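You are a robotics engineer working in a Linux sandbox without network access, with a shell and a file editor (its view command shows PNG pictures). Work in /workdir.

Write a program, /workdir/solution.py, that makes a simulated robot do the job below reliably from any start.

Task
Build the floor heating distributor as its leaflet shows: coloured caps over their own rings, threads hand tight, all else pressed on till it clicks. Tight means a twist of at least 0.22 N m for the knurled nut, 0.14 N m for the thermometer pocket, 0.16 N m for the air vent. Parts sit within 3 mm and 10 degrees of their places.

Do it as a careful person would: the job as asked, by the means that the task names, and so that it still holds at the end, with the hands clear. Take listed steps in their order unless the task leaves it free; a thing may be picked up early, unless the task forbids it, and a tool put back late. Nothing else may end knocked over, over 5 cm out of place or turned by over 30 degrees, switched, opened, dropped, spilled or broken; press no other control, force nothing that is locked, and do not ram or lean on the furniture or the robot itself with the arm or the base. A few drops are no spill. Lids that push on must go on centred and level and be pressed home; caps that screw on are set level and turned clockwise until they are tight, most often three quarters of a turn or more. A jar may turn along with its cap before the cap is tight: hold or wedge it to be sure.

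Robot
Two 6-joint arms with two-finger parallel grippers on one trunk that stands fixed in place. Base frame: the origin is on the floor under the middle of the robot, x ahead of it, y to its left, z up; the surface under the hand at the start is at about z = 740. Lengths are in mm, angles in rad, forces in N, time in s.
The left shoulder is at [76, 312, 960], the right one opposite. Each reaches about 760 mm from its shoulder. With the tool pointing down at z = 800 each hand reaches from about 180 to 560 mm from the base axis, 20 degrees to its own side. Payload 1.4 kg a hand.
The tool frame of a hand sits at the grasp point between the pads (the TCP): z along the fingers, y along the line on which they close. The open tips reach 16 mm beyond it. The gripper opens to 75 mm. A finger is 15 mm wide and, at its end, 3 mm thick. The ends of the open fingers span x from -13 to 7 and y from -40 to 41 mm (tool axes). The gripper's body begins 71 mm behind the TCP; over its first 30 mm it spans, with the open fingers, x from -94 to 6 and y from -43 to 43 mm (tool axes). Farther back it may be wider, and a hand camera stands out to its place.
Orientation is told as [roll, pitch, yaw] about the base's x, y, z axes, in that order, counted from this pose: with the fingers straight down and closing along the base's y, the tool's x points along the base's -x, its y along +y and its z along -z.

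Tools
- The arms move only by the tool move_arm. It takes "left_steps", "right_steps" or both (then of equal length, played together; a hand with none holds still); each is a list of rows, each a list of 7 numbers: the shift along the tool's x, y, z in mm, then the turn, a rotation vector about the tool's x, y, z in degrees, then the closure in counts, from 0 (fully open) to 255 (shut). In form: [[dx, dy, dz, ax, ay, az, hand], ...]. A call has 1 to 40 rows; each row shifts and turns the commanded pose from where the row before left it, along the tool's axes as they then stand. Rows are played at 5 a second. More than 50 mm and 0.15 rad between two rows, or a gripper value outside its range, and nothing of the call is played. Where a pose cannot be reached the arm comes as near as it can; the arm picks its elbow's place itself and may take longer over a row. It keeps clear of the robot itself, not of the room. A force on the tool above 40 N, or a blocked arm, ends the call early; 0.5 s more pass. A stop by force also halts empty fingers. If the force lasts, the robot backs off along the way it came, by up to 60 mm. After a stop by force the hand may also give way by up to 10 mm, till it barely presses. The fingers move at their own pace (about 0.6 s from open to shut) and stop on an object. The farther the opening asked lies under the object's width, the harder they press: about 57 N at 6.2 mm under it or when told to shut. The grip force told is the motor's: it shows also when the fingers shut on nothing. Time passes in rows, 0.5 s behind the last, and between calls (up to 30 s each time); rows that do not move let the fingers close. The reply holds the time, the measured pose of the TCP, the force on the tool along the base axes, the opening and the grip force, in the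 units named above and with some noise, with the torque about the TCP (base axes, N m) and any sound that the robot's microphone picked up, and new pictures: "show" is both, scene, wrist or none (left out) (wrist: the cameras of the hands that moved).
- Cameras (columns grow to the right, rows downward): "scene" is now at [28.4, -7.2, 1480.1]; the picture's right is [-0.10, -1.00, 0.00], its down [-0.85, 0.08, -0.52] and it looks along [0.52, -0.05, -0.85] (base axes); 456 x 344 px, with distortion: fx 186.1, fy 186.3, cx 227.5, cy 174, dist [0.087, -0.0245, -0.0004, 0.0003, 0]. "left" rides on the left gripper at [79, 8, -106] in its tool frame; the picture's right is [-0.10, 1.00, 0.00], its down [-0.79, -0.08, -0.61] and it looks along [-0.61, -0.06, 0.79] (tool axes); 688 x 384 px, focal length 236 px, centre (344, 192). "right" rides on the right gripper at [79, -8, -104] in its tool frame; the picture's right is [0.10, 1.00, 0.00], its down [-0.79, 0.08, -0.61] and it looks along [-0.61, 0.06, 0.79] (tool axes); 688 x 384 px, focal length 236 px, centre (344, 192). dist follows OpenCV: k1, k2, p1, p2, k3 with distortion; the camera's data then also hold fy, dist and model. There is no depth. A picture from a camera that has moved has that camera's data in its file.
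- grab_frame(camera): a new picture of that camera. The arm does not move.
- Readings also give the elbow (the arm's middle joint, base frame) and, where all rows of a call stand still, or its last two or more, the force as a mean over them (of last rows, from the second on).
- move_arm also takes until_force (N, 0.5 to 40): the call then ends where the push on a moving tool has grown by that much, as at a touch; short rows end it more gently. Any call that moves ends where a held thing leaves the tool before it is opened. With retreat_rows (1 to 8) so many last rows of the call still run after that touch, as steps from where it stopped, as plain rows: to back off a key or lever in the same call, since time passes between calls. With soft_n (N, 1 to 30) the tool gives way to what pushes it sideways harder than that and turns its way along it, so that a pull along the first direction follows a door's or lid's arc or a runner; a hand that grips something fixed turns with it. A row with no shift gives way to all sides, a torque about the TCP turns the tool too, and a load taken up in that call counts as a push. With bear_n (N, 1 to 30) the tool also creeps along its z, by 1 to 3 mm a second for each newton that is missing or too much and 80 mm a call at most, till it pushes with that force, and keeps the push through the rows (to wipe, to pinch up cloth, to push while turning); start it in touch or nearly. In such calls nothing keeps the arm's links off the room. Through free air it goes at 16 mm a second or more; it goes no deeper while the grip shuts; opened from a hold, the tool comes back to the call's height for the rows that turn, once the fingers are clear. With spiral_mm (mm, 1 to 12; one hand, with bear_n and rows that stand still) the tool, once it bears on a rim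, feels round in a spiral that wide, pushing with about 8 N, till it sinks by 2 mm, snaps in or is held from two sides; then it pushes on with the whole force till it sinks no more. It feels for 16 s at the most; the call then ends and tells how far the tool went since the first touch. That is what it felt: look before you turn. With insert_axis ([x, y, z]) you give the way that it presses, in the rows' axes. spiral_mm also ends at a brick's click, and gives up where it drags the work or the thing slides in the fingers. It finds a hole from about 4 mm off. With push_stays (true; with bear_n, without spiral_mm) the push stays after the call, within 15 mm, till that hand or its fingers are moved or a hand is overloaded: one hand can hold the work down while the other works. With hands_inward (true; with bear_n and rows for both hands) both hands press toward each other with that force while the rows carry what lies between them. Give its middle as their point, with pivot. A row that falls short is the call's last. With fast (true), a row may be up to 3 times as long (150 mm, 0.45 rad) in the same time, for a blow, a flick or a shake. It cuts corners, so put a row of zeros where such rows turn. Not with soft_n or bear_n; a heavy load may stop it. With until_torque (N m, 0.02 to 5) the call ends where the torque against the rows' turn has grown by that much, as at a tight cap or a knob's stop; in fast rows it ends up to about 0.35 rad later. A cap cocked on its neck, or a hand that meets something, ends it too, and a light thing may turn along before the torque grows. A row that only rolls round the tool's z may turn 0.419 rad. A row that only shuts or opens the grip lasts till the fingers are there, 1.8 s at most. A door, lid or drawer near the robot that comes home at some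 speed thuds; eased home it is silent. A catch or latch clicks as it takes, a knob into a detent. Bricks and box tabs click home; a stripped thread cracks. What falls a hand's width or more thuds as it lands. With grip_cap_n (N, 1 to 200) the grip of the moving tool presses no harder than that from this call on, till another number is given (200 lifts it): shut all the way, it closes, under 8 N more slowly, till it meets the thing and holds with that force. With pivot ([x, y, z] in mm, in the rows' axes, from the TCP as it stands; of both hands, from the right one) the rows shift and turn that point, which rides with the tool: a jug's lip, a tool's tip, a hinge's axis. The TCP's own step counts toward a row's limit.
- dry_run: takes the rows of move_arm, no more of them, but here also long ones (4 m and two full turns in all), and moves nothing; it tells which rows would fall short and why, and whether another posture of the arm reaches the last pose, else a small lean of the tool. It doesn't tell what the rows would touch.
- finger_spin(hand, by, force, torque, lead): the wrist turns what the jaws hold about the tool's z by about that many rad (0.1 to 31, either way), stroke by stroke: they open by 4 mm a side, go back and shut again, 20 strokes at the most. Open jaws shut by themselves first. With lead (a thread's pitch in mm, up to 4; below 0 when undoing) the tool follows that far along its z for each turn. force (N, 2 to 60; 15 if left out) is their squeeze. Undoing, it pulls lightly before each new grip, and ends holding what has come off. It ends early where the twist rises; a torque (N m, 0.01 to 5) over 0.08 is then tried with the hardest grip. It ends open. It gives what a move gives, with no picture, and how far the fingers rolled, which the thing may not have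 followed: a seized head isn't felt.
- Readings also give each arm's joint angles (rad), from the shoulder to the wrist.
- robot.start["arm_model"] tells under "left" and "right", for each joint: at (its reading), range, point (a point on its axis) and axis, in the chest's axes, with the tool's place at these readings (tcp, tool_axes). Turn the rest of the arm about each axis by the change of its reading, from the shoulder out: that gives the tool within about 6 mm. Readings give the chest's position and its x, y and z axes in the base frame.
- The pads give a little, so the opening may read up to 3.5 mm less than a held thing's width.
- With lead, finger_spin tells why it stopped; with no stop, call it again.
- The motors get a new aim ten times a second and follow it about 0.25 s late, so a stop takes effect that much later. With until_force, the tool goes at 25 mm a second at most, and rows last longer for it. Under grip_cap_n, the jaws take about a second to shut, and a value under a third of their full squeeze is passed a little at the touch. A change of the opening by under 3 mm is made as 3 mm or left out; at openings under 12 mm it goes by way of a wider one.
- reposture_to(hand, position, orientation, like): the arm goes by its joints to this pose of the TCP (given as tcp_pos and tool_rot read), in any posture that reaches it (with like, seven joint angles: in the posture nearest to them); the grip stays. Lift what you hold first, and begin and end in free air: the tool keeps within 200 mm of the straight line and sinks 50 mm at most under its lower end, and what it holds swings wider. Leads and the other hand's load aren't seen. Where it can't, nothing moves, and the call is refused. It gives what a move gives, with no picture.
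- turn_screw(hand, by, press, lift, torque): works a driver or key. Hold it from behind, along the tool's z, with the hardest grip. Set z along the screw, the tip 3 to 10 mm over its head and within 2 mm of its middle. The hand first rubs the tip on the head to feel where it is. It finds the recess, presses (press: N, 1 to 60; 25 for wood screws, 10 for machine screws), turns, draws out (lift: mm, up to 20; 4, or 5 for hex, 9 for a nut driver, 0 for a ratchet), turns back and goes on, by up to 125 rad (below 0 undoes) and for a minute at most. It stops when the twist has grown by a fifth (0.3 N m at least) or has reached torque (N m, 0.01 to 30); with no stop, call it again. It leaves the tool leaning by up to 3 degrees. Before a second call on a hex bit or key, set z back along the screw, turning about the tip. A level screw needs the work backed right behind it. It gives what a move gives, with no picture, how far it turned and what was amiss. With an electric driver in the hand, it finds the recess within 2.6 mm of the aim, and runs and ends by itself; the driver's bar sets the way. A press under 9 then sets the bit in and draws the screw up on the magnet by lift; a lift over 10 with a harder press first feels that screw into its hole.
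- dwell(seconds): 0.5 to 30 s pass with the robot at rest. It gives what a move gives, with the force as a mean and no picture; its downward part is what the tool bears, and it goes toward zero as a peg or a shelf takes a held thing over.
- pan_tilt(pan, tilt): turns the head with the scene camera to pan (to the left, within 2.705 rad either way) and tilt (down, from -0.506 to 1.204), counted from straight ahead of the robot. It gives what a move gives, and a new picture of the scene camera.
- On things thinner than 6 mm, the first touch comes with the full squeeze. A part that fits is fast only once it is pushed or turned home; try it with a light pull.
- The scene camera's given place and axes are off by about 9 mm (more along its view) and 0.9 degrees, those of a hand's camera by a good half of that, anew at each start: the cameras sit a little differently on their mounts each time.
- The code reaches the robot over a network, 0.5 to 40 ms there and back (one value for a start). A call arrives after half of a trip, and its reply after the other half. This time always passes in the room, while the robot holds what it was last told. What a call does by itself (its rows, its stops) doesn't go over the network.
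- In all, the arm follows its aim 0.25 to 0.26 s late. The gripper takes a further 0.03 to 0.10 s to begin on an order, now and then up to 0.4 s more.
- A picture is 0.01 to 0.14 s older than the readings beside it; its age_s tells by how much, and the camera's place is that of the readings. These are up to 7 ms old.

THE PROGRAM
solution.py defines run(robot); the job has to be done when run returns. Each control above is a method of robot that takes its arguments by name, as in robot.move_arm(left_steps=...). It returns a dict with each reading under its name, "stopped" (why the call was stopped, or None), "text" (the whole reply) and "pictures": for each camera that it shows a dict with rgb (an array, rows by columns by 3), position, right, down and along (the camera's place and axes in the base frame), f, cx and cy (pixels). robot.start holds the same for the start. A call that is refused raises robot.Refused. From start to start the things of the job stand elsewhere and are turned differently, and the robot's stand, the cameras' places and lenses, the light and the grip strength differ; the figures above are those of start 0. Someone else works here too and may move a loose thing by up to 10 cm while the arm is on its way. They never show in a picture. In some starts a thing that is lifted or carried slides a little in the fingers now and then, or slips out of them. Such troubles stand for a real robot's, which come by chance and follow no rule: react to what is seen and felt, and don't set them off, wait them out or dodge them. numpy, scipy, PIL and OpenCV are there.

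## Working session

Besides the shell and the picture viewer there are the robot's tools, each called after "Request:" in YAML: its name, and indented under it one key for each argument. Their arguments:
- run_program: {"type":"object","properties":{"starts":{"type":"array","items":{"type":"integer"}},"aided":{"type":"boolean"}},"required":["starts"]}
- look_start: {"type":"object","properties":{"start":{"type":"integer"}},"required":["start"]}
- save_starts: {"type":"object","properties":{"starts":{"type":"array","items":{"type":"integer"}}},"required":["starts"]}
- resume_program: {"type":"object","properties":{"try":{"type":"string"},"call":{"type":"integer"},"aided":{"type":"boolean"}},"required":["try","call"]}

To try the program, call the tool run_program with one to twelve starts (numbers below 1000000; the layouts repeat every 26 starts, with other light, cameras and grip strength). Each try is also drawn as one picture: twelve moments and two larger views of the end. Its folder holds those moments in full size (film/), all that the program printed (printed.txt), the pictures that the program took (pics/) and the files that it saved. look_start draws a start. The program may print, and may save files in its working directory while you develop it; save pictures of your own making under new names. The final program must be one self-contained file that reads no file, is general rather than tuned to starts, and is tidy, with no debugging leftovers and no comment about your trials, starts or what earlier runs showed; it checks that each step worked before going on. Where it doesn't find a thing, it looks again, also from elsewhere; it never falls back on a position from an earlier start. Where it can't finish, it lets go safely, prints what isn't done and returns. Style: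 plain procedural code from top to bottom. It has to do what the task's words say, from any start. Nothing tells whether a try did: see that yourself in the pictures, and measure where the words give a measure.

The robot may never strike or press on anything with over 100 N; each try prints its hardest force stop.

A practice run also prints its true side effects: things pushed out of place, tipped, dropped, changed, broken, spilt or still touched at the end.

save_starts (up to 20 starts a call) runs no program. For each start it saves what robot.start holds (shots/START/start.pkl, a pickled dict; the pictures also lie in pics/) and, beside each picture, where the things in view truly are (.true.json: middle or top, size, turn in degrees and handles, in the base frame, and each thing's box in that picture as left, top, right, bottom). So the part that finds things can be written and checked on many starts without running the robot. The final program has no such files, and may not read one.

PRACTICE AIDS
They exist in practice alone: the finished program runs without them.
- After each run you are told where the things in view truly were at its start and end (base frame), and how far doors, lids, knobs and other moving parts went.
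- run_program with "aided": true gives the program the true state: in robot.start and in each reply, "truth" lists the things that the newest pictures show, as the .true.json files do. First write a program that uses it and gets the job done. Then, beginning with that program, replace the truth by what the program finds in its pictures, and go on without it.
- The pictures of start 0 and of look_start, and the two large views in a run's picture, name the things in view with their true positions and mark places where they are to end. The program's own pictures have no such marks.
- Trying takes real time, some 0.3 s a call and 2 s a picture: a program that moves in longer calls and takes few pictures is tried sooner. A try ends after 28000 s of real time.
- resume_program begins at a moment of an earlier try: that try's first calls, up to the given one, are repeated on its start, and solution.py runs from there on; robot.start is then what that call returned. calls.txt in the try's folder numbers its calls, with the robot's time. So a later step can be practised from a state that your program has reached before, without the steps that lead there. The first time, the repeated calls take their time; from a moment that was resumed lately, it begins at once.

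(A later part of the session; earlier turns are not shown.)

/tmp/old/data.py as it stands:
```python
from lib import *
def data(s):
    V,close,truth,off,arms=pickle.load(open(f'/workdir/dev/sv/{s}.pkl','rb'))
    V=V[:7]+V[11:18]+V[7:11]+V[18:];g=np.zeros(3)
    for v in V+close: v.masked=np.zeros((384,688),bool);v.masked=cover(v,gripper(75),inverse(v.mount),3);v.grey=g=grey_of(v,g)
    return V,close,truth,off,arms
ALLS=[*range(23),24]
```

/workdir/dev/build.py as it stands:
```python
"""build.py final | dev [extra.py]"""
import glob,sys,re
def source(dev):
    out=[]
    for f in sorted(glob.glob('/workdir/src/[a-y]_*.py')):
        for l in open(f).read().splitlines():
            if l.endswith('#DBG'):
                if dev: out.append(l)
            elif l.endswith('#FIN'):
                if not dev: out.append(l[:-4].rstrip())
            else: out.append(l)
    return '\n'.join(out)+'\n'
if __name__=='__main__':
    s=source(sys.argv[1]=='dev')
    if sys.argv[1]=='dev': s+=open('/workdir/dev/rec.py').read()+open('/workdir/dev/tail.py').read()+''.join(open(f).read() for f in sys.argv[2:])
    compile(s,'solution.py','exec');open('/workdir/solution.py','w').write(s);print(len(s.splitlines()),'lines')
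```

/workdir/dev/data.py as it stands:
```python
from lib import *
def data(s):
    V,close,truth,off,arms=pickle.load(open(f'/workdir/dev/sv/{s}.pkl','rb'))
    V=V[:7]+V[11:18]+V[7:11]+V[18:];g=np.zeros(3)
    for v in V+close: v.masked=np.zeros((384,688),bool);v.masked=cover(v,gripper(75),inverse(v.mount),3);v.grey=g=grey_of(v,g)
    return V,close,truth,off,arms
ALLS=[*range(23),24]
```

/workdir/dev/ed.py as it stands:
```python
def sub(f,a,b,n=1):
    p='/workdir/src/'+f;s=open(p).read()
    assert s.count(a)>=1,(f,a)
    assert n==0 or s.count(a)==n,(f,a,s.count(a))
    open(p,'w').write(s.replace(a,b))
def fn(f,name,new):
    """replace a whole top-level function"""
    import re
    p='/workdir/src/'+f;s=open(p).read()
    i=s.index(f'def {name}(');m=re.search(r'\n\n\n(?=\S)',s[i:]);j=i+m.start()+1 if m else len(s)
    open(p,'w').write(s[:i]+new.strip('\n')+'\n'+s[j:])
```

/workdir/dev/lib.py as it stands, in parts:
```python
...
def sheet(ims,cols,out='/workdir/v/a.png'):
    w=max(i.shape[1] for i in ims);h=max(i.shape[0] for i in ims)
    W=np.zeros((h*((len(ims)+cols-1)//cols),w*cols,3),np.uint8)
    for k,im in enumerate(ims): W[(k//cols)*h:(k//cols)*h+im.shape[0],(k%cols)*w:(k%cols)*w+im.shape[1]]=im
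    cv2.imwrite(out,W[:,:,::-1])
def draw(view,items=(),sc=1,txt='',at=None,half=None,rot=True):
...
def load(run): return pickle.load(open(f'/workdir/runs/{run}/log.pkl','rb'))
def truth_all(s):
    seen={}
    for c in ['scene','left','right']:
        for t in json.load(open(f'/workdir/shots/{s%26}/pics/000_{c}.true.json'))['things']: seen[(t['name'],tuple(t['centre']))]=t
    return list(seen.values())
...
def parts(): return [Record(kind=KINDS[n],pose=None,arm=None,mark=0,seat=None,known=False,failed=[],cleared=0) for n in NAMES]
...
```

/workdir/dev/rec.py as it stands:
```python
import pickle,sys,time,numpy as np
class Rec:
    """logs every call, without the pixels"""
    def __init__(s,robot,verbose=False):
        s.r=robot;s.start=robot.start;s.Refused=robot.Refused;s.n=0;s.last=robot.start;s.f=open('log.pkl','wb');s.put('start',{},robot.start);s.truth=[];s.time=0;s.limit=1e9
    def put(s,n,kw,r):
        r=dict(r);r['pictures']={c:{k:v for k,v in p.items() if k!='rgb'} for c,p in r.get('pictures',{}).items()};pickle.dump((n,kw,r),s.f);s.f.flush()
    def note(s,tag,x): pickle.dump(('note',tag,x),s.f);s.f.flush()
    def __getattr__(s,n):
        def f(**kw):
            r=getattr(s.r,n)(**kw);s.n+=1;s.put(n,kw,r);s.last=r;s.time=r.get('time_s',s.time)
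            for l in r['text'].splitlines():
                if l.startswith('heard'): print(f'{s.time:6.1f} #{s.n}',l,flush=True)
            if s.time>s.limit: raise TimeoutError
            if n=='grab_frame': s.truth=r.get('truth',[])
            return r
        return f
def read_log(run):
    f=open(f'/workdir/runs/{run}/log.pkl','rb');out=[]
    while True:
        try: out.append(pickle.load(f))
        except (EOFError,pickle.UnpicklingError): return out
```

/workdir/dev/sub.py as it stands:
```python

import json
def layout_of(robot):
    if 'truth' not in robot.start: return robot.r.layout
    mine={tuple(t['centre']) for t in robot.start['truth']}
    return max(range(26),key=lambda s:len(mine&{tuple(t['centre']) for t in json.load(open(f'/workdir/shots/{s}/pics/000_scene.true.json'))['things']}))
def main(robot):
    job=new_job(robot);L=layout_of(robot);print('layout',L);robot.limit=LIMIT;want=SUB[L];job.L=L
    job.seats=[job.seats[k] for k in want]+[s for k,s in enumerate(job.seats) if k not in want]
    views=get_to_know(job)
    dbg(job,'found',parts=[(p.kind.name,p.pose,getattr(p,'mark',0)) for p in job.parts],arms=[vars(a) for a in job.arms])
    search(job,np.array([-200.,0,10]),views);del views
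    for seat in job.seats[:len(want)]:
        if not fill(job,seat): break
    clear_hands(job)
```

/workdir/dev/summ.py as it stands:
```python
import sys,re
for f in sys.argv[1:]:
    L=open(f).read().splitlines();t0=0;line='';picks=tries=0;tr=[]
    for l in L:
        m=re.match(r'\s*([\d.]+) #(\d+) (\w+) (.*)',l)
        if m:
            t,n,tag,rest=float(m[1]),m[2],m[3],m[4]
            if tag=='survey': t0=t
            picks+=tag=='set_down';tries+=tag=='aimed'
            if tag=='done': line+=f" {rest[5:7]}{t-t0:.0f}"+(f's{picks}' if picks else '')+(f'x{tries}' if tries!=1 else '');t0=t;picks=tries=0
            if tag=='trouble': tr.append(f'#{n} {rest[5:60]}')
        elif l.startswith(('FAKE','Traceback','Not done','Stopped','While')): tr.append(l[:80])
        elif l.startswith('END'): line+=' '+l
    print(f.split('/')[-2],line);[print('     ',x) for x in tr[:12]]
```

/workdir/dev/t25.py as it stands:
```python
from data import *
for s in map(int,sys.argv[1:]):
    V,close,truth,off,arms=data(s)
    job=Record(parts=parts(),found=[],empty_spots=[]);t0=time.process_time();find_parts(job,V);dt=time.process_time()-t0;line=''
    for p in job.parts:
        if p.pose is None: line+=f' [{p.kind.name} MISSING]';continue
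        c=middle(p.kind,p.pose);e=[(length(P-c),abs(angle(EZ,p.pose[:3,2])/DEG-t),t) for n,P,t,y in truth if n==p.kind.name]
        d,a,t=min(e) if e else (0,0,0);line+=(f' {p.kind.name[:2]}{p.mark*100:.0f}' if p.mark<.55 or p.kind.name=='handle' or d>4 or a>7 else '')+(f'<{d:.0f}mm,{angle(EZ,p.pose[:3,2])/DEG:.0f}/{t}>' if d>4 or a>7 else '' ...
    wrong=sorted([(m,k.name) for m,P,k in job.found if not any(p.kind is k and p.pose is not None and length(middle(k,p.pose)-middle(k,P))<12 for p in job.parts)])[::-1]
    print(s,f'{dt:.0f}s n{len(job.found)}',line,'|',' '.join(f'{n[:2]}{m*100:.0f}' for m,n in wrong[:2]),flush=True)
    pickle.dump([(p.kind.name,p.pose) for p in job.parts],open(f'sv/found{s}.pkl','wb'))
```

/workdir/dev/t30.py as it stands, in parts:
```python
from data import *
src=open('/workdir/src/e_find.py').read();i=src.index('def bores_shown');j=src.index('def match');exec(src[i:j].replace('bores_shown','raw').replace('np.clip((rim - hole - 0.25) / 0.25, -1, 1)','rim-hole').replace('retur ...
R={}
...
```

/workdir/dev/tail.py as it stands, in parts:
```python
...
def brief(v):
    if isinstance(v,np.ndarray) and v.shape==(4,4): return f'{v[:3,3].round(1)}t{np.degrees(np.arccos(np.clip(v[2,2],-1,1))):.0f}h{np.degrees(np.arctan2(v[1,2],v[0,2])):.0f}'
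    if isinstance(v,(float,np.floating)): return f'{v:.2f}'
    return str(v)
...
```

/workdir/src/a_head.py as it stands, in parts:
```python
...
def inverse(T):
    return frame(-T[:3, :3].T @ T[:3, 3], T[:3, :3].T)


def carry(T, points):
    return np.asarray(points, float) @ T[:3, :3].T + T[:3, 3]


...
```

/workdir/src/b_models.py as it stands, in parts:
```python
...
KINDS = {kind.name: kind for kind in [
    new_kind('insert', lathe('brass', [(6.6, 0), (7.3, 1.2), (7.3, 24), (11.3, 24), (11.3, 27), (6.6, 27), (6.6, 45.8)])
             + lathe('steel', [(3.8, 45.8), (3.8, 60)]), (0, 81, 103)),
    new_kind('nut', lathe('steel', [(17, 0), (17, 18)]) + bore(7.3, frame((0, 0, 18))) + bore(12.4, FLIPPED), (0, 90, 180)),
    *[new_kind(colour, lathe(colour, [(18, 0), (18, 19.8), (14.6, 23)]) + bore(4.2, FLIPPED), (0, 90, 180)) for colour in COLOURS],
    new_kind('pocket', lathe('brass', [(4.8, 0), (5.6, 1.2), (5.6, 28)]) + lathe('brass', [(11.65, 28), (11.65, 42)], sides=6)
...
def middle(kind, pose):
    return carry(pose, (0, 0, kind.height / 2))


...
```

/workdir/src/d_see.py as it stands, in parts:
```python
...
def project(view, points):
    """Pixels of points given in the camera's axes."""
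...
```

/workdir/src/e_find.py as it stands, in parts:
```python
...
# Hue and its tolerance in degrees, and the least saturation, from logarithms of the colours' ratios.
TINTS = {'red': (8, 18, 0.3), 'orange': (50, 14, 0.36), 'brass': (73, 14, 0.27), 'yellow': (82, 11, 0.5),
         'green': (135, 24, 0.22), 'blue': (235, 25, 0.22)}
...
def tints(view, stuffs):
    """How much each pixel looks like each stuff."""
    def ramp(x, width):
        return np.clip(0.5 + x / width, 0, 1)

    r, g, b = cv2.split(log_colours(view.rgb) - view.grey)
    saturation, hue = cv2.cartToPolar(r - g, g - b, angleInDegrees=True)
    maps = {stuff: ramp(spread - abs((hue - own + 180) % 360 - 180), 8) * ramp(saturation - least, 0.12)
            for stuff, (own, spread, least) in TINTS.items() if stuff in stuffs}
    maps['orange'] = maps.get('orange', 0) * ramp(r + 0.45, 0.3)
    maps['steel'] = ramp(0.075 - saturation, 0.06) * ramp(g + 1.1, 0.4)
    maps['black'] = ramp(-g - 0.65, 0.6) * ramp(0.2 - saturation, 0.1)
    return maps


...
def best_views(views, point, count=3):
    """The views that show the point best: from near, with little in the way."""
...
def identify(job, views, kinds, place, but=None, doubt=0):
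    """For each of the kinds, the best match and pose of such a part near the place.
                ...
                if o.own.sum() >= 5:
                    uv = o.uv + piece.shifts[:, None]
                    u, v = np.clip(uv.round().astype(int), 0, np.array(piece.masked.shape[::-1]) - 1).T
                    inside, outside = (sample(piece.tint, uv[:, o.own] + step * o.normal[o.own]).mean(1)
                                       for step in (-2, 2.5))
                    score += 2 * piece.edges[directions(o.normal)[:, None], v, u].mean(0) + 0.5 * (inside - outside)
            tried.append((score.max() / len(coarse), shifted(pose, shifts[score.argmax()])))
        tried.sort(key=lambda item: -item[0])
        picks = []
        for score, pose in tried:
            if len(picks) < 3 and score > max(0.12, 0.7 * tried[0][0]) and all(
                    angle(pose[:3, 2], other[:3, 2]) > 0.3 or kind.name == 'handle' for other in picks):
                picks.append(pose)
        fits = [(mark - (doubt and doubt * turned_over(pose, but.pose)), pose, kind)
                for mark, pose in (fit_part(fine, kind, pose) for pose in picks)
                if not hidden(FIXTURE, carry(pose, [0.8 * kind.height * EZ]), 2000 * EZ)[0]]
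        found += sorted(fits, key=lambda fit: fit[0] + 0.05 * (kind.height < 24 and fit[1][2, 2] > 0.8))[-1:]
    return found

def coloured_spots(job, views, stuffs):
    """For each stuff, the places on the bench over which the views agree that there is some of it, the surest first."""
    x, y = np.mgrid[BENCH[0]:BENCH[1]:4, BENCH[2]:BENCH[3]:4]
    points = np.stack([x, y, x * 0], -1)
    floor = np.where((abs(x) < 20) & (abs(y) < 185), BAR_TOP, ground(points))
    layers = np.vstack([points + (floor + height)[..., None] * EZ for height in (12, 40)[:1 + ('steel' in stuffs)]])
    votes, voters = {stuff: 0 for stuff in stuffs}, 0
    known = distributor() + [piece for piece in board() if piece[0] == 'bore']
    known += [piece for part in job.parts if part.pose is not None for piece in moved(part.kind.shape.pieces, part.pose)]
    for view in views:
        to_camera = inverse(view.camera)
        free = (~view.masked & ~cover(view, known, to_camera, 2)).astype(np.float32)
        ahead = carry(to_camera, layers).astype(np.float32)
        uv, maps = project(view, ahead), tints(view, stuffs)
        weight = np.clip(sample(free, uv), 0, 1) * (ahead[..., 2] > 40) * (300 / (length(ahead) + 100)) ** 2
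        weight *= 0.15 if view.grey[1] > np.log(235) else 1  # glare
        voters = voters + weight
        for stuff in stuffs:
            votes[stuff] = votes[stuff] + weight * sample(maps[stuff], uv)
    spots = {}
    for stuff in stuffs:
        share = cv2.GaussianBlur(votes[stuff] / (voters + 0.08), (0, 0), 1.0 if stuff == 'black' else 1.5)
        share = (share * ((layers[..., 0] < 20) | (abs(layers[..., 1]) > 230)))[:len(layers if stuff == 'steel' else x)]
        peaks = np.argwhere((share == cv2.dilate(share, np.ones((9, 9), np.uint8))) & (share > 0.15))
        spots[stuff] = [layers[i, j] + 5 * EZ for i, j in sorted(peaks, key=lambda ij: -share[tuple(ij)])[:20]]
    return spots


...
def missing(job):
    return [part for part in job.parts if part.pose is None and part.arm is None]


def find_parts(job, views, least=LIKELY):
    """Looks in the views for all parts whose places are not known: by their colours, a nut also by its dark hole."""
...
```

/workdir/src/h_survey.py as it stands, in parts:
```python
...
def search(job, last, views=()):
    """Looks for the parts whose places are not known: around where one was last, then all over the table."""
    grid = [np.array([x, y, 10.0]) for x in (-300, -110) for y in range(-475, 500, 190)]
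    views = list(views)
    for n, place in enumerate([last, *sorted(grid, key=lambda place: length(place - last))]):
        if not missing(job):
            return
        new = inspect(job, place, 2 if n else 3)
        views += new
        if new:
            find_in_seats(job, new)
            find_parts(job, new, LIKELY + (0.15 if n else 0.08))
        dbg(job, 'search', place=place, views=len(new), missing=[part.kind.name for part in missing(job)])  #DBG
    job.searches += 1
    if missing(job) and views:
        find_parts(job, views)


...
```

```bash
cd /workdir/dev; cat > q.py <<'EOF'
from data import *
ims=[];K=KINDS['handle']
for s in (11,12,15):
    V,close,truth,off,arms=data(s);place=[t[1] for t in truth if t[0]=='handle'][0]
    for v in best_views(V,place):
        at=project(v,carry(inverse(v.camera),place));ims.append(draw(v,[],3,txt=f'{s} {np.exp(v.grey).round()}',at=at,half=45))
        ims.append(draw(np.dstack([(tints(v,['orange'])['orange']*255).astype(np.uint8)]*3),[],3,at=at,half=45))
        print(s,v.rgb[int(at[1])-2:int(at[1])+3:2,int(at[0])-2:int(at[0])+3:2].reshape(-1,3).tolist())
sheet(ims,6)
EOF
python3 q.py
```

```text
Traceback (most recent call last):
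  File "/workdir/dev/q.py", line 4, in <module>
    V,close,truth,off,arms=data(s);place=[t[1] for t in truth if t[0]=='handle'][0]
                                         ~~~~~~~~~~~~~~~~~~~~~~~~~~~~~~~~~~~~~~~^^^
IndexError: list index out of range
```

View /workdir/v/a.png

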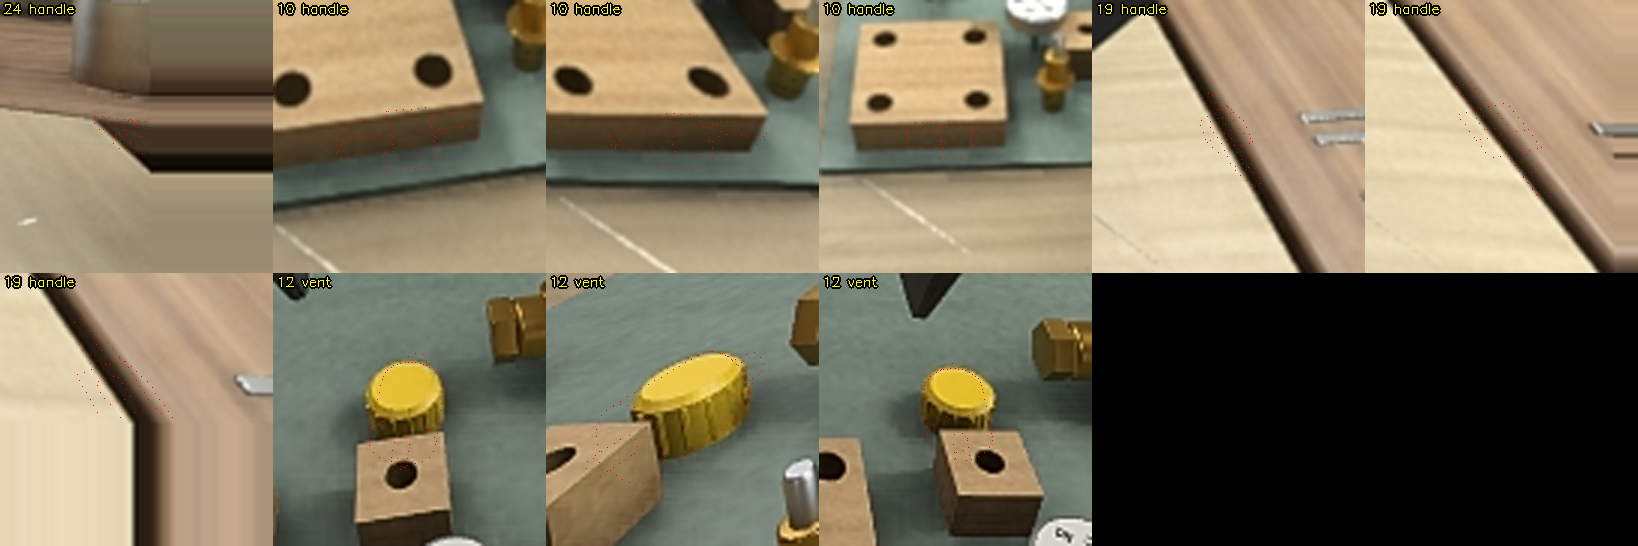

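```bash
cd /workdir/dev; ls ../runs | grep 016 | tr '\n' ' '; python3 - <<'EOF'
s=open('q.py').read()
s=s.replace("place=[t[1] for t in truth if t[0]=='handle'][0]","print([t[:3] for t in truth if t[0]=='handle'],[t['centre'] for t in truth_all(s) if 'handle' in t['name']]);place=([t[1] for t in truth if t[0]=='handle']+[middle(K,dict(pickle.load(open(f,'rb')))['handle']) for f in glob.glob(f'found{s}.pkl')])[0]")
open('q.py','w').write(s)
EOF
python3 q.py
```

```text
016_start1 016_start10 016_start11 016_start2 016_start3 016_start4 016_start5 016_start6 016_start7 016_start8 016_start9 [] []
11 [[77, 36, 9], [78, 37, 10], [77, 37, 10], [134, 76, 21], [132, 75, 21], [133, 76, 22], [230, 144, 62], [228, 143, 60], [231, 147, 61]]
11 [[91, 38, 0], [90, 39, 5], [89, 42, 11], [240, 168, 101], [203, 135, 73], [156, 93, 39], [255, 174, 95], [255, 172, 96], [254, 173, 98]]
11 [[73, 29, 0], [71, 35, 12], [75, 38, 11], [103, 44, 0], [118, 63, 17], [134, 76, 28], [193, 114, 50], [238, 157, 88], [240, 156, 87]]
[('handle', array([-118., -121.,    9.]), 90)] []
12 [[172, 92, 43], [177, 96, 45], [177, 96, 46], [183, 98, 45], [187, 100, 46], [185, 101, 47], [179, 99, 28], [183, 104, 32], [183, 104, 31]]
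12 [[162, 85, 29], [166, 90, 41], [164, 91, 47], [236, 179, 84], [176, 98, 29], [175, 94, 41], [255, 252, 131], [255, 230, 121], [203, 133, 51]]
12 [[98, 29, 0], [95, 33, 0], [168, 114, 76], [115, 40, 7], [115, 44, 11], [107, 39, 6], [123, 44, 8], [118, 41, 7], [117, 42, 6]]
[('handle', array([-215., -159.,    0.]), 90)] [[425.0, -74.0, 749.0]]
15 [[254, 196, 107], [255, 201, 114], [170, 104, 43], [255, 198, 109], [255, 198, 110], [231, 164, 90], [255, 196, 109], [255, 196, 108], [255, 198, 115]]
15 [[86, 40, 13], [87, 41, 13], [92, 42, 13], [91, 40, 9], [93, 43, 14], [96, 45, 14], [105, 48, 5], [111, 60, 18], [111, 68, 29]]
15 [[158, 95, 31], [115, 54, 14], [111, 56, 24], [255, 212, 123], [172, 112, 45], [122, 56, 13], [255, 208, 113], [255, 213, 124], [195, 132, 64]]
```

View /workdir/v/a.png

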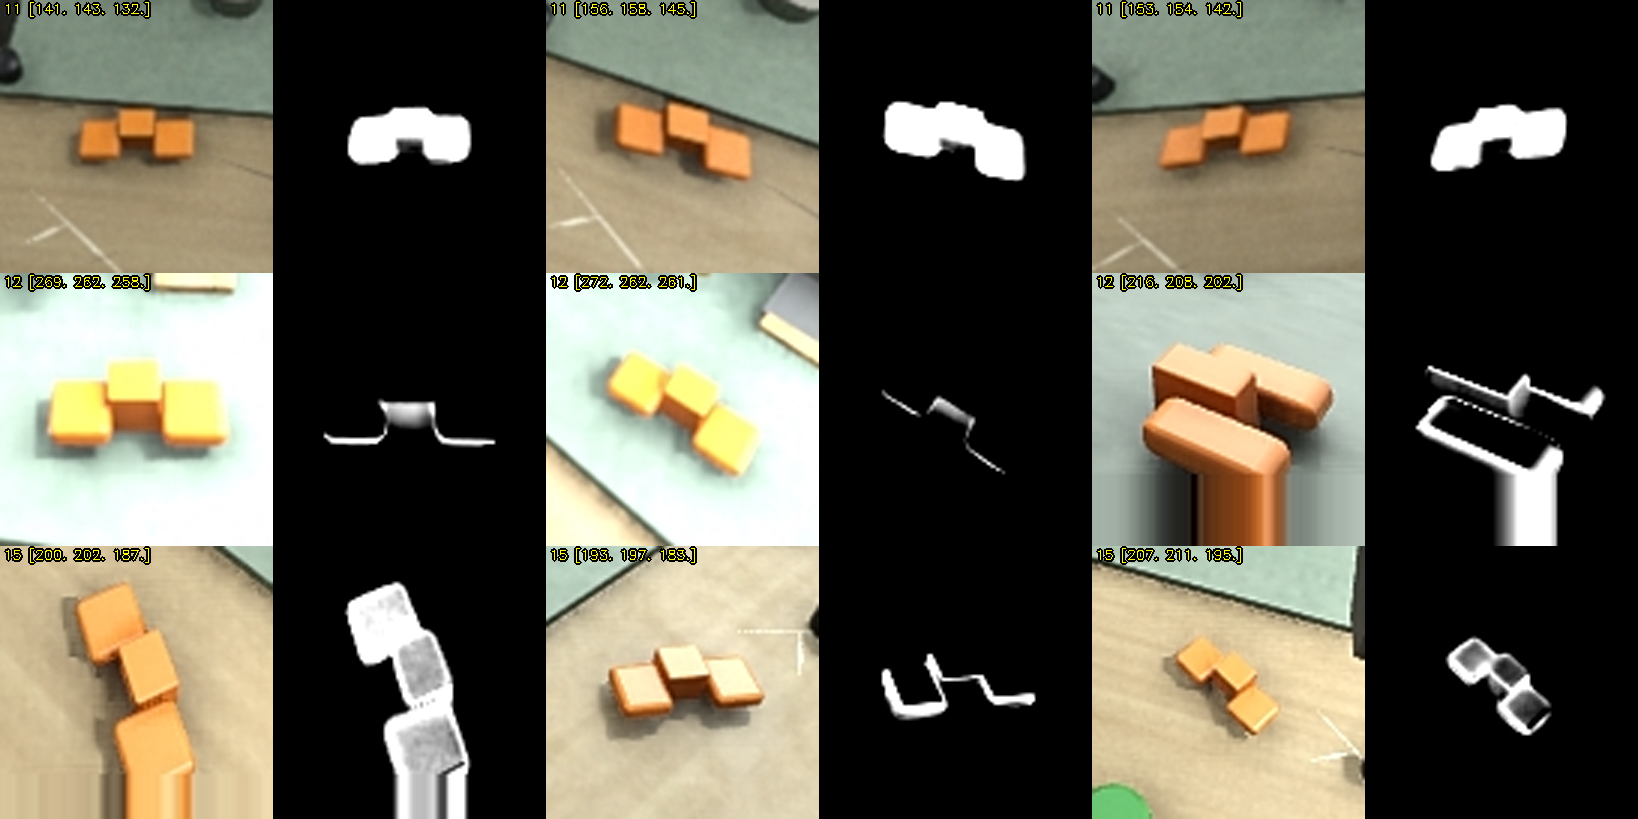

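```bash
cd /workdir/dev; python3 - <<'EOF'
from ed import *
sub('e_find.py',"'orange': (50, 14, 0.36)","'orange': (48, 15, 0.34)")
sub('e_find.py',"""    maps['orange'] = maps.get('orange', 0) * ramp(r + 0.45, 0.3)
""","""    if 'orange' in stuffs:  # in the shade it is more saturated than wood, in glare it turns yellow
        glaring = (view.rgb[..., 0] > 249) * ramp(30 - abs(hue - 66), 8) * ramp(saturation - 0.36, 0.12)
        maps['orange'] = np.maximum(maps['orange'] * ramp(saturation + 0.4 * r - 0.3, 0.12), glaring)
""")
EOF
python3 - <<'EOF'
s=open('/workdir/src/e_find.py').read()
s=s.replace("        picks = []\n","        picks = []\n        print([(round(a,2),brief(b)) for a,b in tried[:4]])\n")
open('/tmp/e_dbg.py','w').write(s)
EOF
cat > q.py <<'EOF'
from data import *
exec(open('/tmp/e_dbg.py').read())
K=KINDS['handle']
for s in (11,12,15):
    V,close,truth,off,arms=data(s)
    job=Record(parts=parts(),found=[],empty_spots=[])
    for place in coloured_spots(job,V,['orange'])['orange'][:2]:
        print(s,place,[(round(m,2),brief(T)) for m,T,k in identify(job,V,[K],place)])
print(brief(dict(pickle.load(open(f'found11.pkl','rb')))['handle']))
EOF
python3 q.py
```

```text
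[(np.float64(0.6), '[-168.  -257.    -0.2]t90h180'), (np.float64(0.54), '[-168.4 -253.9   -0.2]t90h-165'), (np.float64(0.51), '[-169.9 -257.     6.8]t123h180'), (np.float64(0.46), '[-168.3 -254.4    6.8]t123h-165')]
11 [-184. -243.    8.] [(np.float64(0.78), '[-168.6 -258.5    0.3]t90h-175')]
[(np.float64(0.18), '[ -5.6 345.    8.8]t90h150'), (np.float64(0.18), '[-16.  353.    0.1]t0h0'), (np.float64(0.17), '[-21.6 352.1   8.8]t90h-15'), (np.float64(0.16), '[-10.3 332.4  15.8]t123h165')]
11 [-16. 349.  17.] [(np.float64(0.18), '[ -4.7 346.5   8.6]t90h164')]
[(np.float64(0.53), '[-106.  -121.     8.8]t90h180'), (np.float64(0.43), '[-106.4 -117.9    8.8]t90h-165'), (np.float64(0.42), '[-105.9 -121.    15.8]t123h180'), (np.float64(0.35), '[-106.3 -116.4   15.8]t123h-165')]
12 [-116. -119.   17.] [(np.float64(0.65), '[-106.1 -119.6    9.3]t90h-174')]
12 [-60. 373.  17.] []
[(np.float64(0.82), '[-203.6 -165.    -0.2]t90h150'), (np.float64(0.52), '[-205.3 -164.     6.8]t123h150'), (np.float64(0.48), '[-228.4 -151.    -0.2]t90h-30'), (np.float64(0.33), '[-212.7 -138.     6.8]t123h-30')]
15 [-212. -155.    8.] [(np.float64(0.77), '[-203.7 -164.7    0.1]t90h151')]
15 [-120.  373.   17.] []
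[-168.4 -258.4    2.3]t98h-175
```

```bash
cd /workdir/dev; python3 - <<'EOF'
from ed import *
sub('e_find.py',"1.0 if stuff == 'black' else 1.5)","{'black': 1, 'orange': 2.8}.get(stuff, 1.5))")
sub('h_survey.py',"""    if missing(job) and views:
        find_parts(job, views)
""","""    if missing(job) and views:  # one part may have been taken for another
        for part in job.parts:
            part.pose = part.pose if part.seat or part.known else None
        find_parts(job, views)
""")
EOF
export OMP_NUM_THREADS=1; (python3 t25.py 0 1 2 3 4 5 6 7 8 9 10 11 > o1 2>&1 &) ; python3 t25.py 12 13 14 15 16 17 18 19 20 21 22 24 > o2 2>&1; sleep 3; cat o1 o2
```

```text
0 18s n55  ha77 | po43 in40
1 18s n60  ha68 | in41 di38
2 18s n57  ha87 | po47 po45
3 22s n73  nu54<8mm,150/19> po72<5mm,75/75> ha87 | nu42 di40
4 15s n64  ha72 | ve42 di39
5 18s n67  ha82 | in44 po41
6 16s n64  di55 ha96 | po37 po35
7 14s n56  ha83 | in43 po42
8 16s n61  ha77 | po37 in35
9 18s n63  ha81 | in42 po42
10 20s n75  po52 ha68 | di40 in37
11 15s n54  ha81 | ve43 in34
12 20s n63  [nut MISSING] ha65 | ve58 di50
13 17s n55  po55<5mm,91/90> ha64 | in42 po37
14 18s n57  ha78 | po42 in40
15 17s n55  ha77 | po41 po40
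16 17s n62  nu53 di49 ha81 | po39 in39
17 13s n49  ha80 | di44 in40
18 16s n60  di51 ha69 | in51 po41
19 21s n82  in52 ha61 | in42 in36
20 18s n68  ha67 | di44 po36
21 17s n63  po65<4mm,88/90> ha71 | in48 po45
22 18s n66  in53 [insert MISSING] ha75 | in40 in39
24 14s n53  ha76 | in39 di32
```

```bash
cd /workdir/dev; export OMP_NUM_THREADS=1; (timeout 500 python3 fake.py 21 0.002 0.15 > o1 2>&1 &); timeout 500 python3 fake.py 12; sleep 15; cat o1; python3 summ.py /tmp/fake12/out.txt /tmp/fake21/out.txt; grep -c Traceback /tmp/fake{12,21}/out.txt
```

```text
fake12  in43x2 in52x4 in35 in44 nu186s1 nu197 nu205 nu149 re43 ye56s1 gr38 bl31 po207s1 ve164 di40 ti84s1 ha66s1 END 1706.9 real 63 cpu 62
      FAKE: set down badly tip 101.90756158931214 -1.2597896094609482
      FAKE: set down badly handle 5.223377276512076 -0.9666866164072463
fake21  in60x4 in55x4 in55x4 in56x4 nu153 nu221 nu201 nu155 re42 ye34 gr38 bl32 po228s1x4 ve160 di77s1 ti94s1 ha71s1 END 1800.3 real 62 cpu 62
      FAKE: set down badly tip 101.86366489788986 -1.2610212045290918
/tmp/fake12/out.txt:0
/tmp/fake21/out.txt:0
```

```bash
cd /workdir/dev; export OMP_NUM_THREADS=1; (timeout 500 python3 fake.py 21 0.008 0.4 > o1 2>&1 &); timeout 500 python3 fake.py 3 0.008 0.4; sleep 15; cat o1; sed -i 's/tr\[:12\]/tr[:40]/' summ.py; python3 summ.py /tmp/fake3/out.txt /tmp/fake21/out.txt; grep -c Traceback /tmp/fake{3,21}/out.txt
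```

```text
fake3  in86x2 in71s1 in124s2x4 in74s1 nu264x2 nu191 nu177 nu187 re77s2 ye97s1 gr38 bl112s2 po221x4 ve210s1 di92s1 ti56 ha139s2 END 2286.3 real 98 cpu 98
      FAKE: shove insert
      FAKE: shove insert
      FAKE: shove pocket
      FAKE: shove yellow
      #50 the part is not where it was
      #60 the part is not where it was
      FAKE: shove insert
      #70 the part cannot be taken
      FAKE: hand touches yellow [-11. 293.  48.] call 45
      FAKE: hand touches yellow [-11. 293.  48.] call 45
      FAKE: hand touches yellow [-11. 293.  42.] call 46
      FAKE: hand touches yellow [-11. 293.  42.] call 46
      FAKE: hand touches yellow [-11. 293.  42.] call 47
      FAKE: hand touches yellow [-11. 293.  42.] call 47
      FAKE: drop
      #156 the held thing left the tool
      FAKE: slide
      FAKE: slide
      FAKE: drop
      #584 the held thing left the tool
      FAKE: shove handle
      #725 the part is not where it was
      FAKE: slide
      FAKE: shove blue
      #806 the part cannot be taken
      FAKE: slide
      FAKE: set down badly blue 83.91012403356353 -1.7616547461908674
      FAKE: drop
      #837 the held thing left the tool
      #872 the part is not where it was
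      FAKE: hand touches orange [-263. -294.   19.] call 843
      FAKE: hand touches orange [-263. -294.   19.] call 843
      FAKE: hand touches orange [-263. -294.   14.] call 844
      FAKE: hand touches orange [-263. -294.   14.] call 844
      FAKE: hand touches orange [-263. -294.   14.] call 845
      FAKE: hand touches orange [-263. -294.   14.] call 845
      FAKE: shove dial
      #1082 the part is not where it was
      FAKE: slide
      #1170 the part is not where it was
fake21  in60x4 in55x4 in124s1 in70s1 nu162 nu209 nu218 nu156 re98s1 ye46x2 gr38 bl81 po207s1 ve198 di105s2 ti109s1 ha71s1 END 2076.5 real 84 cpu 84
      FAKE: shove insert
      #140 the part is not where it was
      FAKE: drop
      #158 the held thing left the tool
      FAKE: shove vent
      FAKE: shove blue
      FAKE: shove tip
      FAKE: hand touches blue [-7. 88. 75.] call 219
      FAKE: hand touches blue [-7. 88. 75.] call 219
      FAKE: hand touches blue [-7. 88. 75.] call 219
      FAKE: hand touches blue [-7. 89. 75.] call 220
      FAKE: hand touches blue [-7. 88. 75.] call 221
      FAKE: hand touches blue [-7. 88. 75.] call 221
      FAKE: hand touches blue [-7. 88. 75.] call 221
      FAKE: hand touches blue [-7. 89. 75.] call 222
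      FAKE: hand touches blue [-7. 88. 75.] call 223
      FAKE: hand touches blue [-7. 88. 75.] call 223
      FAKE: hand touches blue [-7. 88. 75.] call 223
      FAKE: hand touches blue [-7. 89. 75.] call 224
      FAKE: hand touches blue [-7. 88. 75.] call 225
      FAKE: hand touches blue [-7. 88. 75.] call 225
      FAKE: hand touches blue [-7. 88. 75.] call 225
      FAKE: hand touches blue [-7. 89. 75.] call 226
      FAKE: hand touches blue [-7. 88. 75.] call 227
      FAKE: hand touches blue [-7. 88. 75.] call 227
      FAKE: hand touches blue [-7. 88. 75.] call 227
      FAKE: hand touches blue [-7. 89. 75.] call 228
      FAKE: hand touches blue [-7. 88. 75.] call 229
      FAKE: hand touches blue [-7. 88. 75.] call 229
      FAKE: hand touches blue [-7. 88. 75.] call 229
      FAKE: hand touches blue [-7. 89. 75.] call 230
      FAKE: hand touches blue [-7. 88. 75.] call 231
      FAKE: hand touches blue [-7. 88. 75.] call 231
      FAKE: hand touches blue [-7. 88. 75.] call 231
      FAKE: hand touches blue [-7. 89. 75.] call 232
      FAKE: hand touches blue [-7. 88. 75.] call 233
      FAKE: hand touches blue [-7. 88. 75.] call 233
      FAKE: hand touches blue [-7. 88. 75.] call 233
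      FAKE: hand touches blue [-7. 89. 75.] call 234
      FAKE: hand touches blue [-7. 88. 75.] call 235
/tmp/fake3/out.txt:0
/tmp/fake21/out.txt:0
```

```bash
cd /workdir/dev; cat > x2.py <<'EOF'
LIMIT=760
A,B=[12,14,16],[13,15,16]
SUB={12:B,13:B,21:B,24:B,0:B,18:B,3:A,11:A,1:A,19:[0,16,12],7:[3,16,13,15],14:[16,12,14]}
push0=push
def push(job,arm,tool,point,forces):
    if job.L in(19,7) and forces==(6,): forces=(5,10,15,19,23,27,31,35,39,43)
    return push0(job,arm,tool,point,forces)
EOF
cd ..; python3 dev/build.py dev dev/sub.py dev/x2.py
```

```text
2101 lines
```

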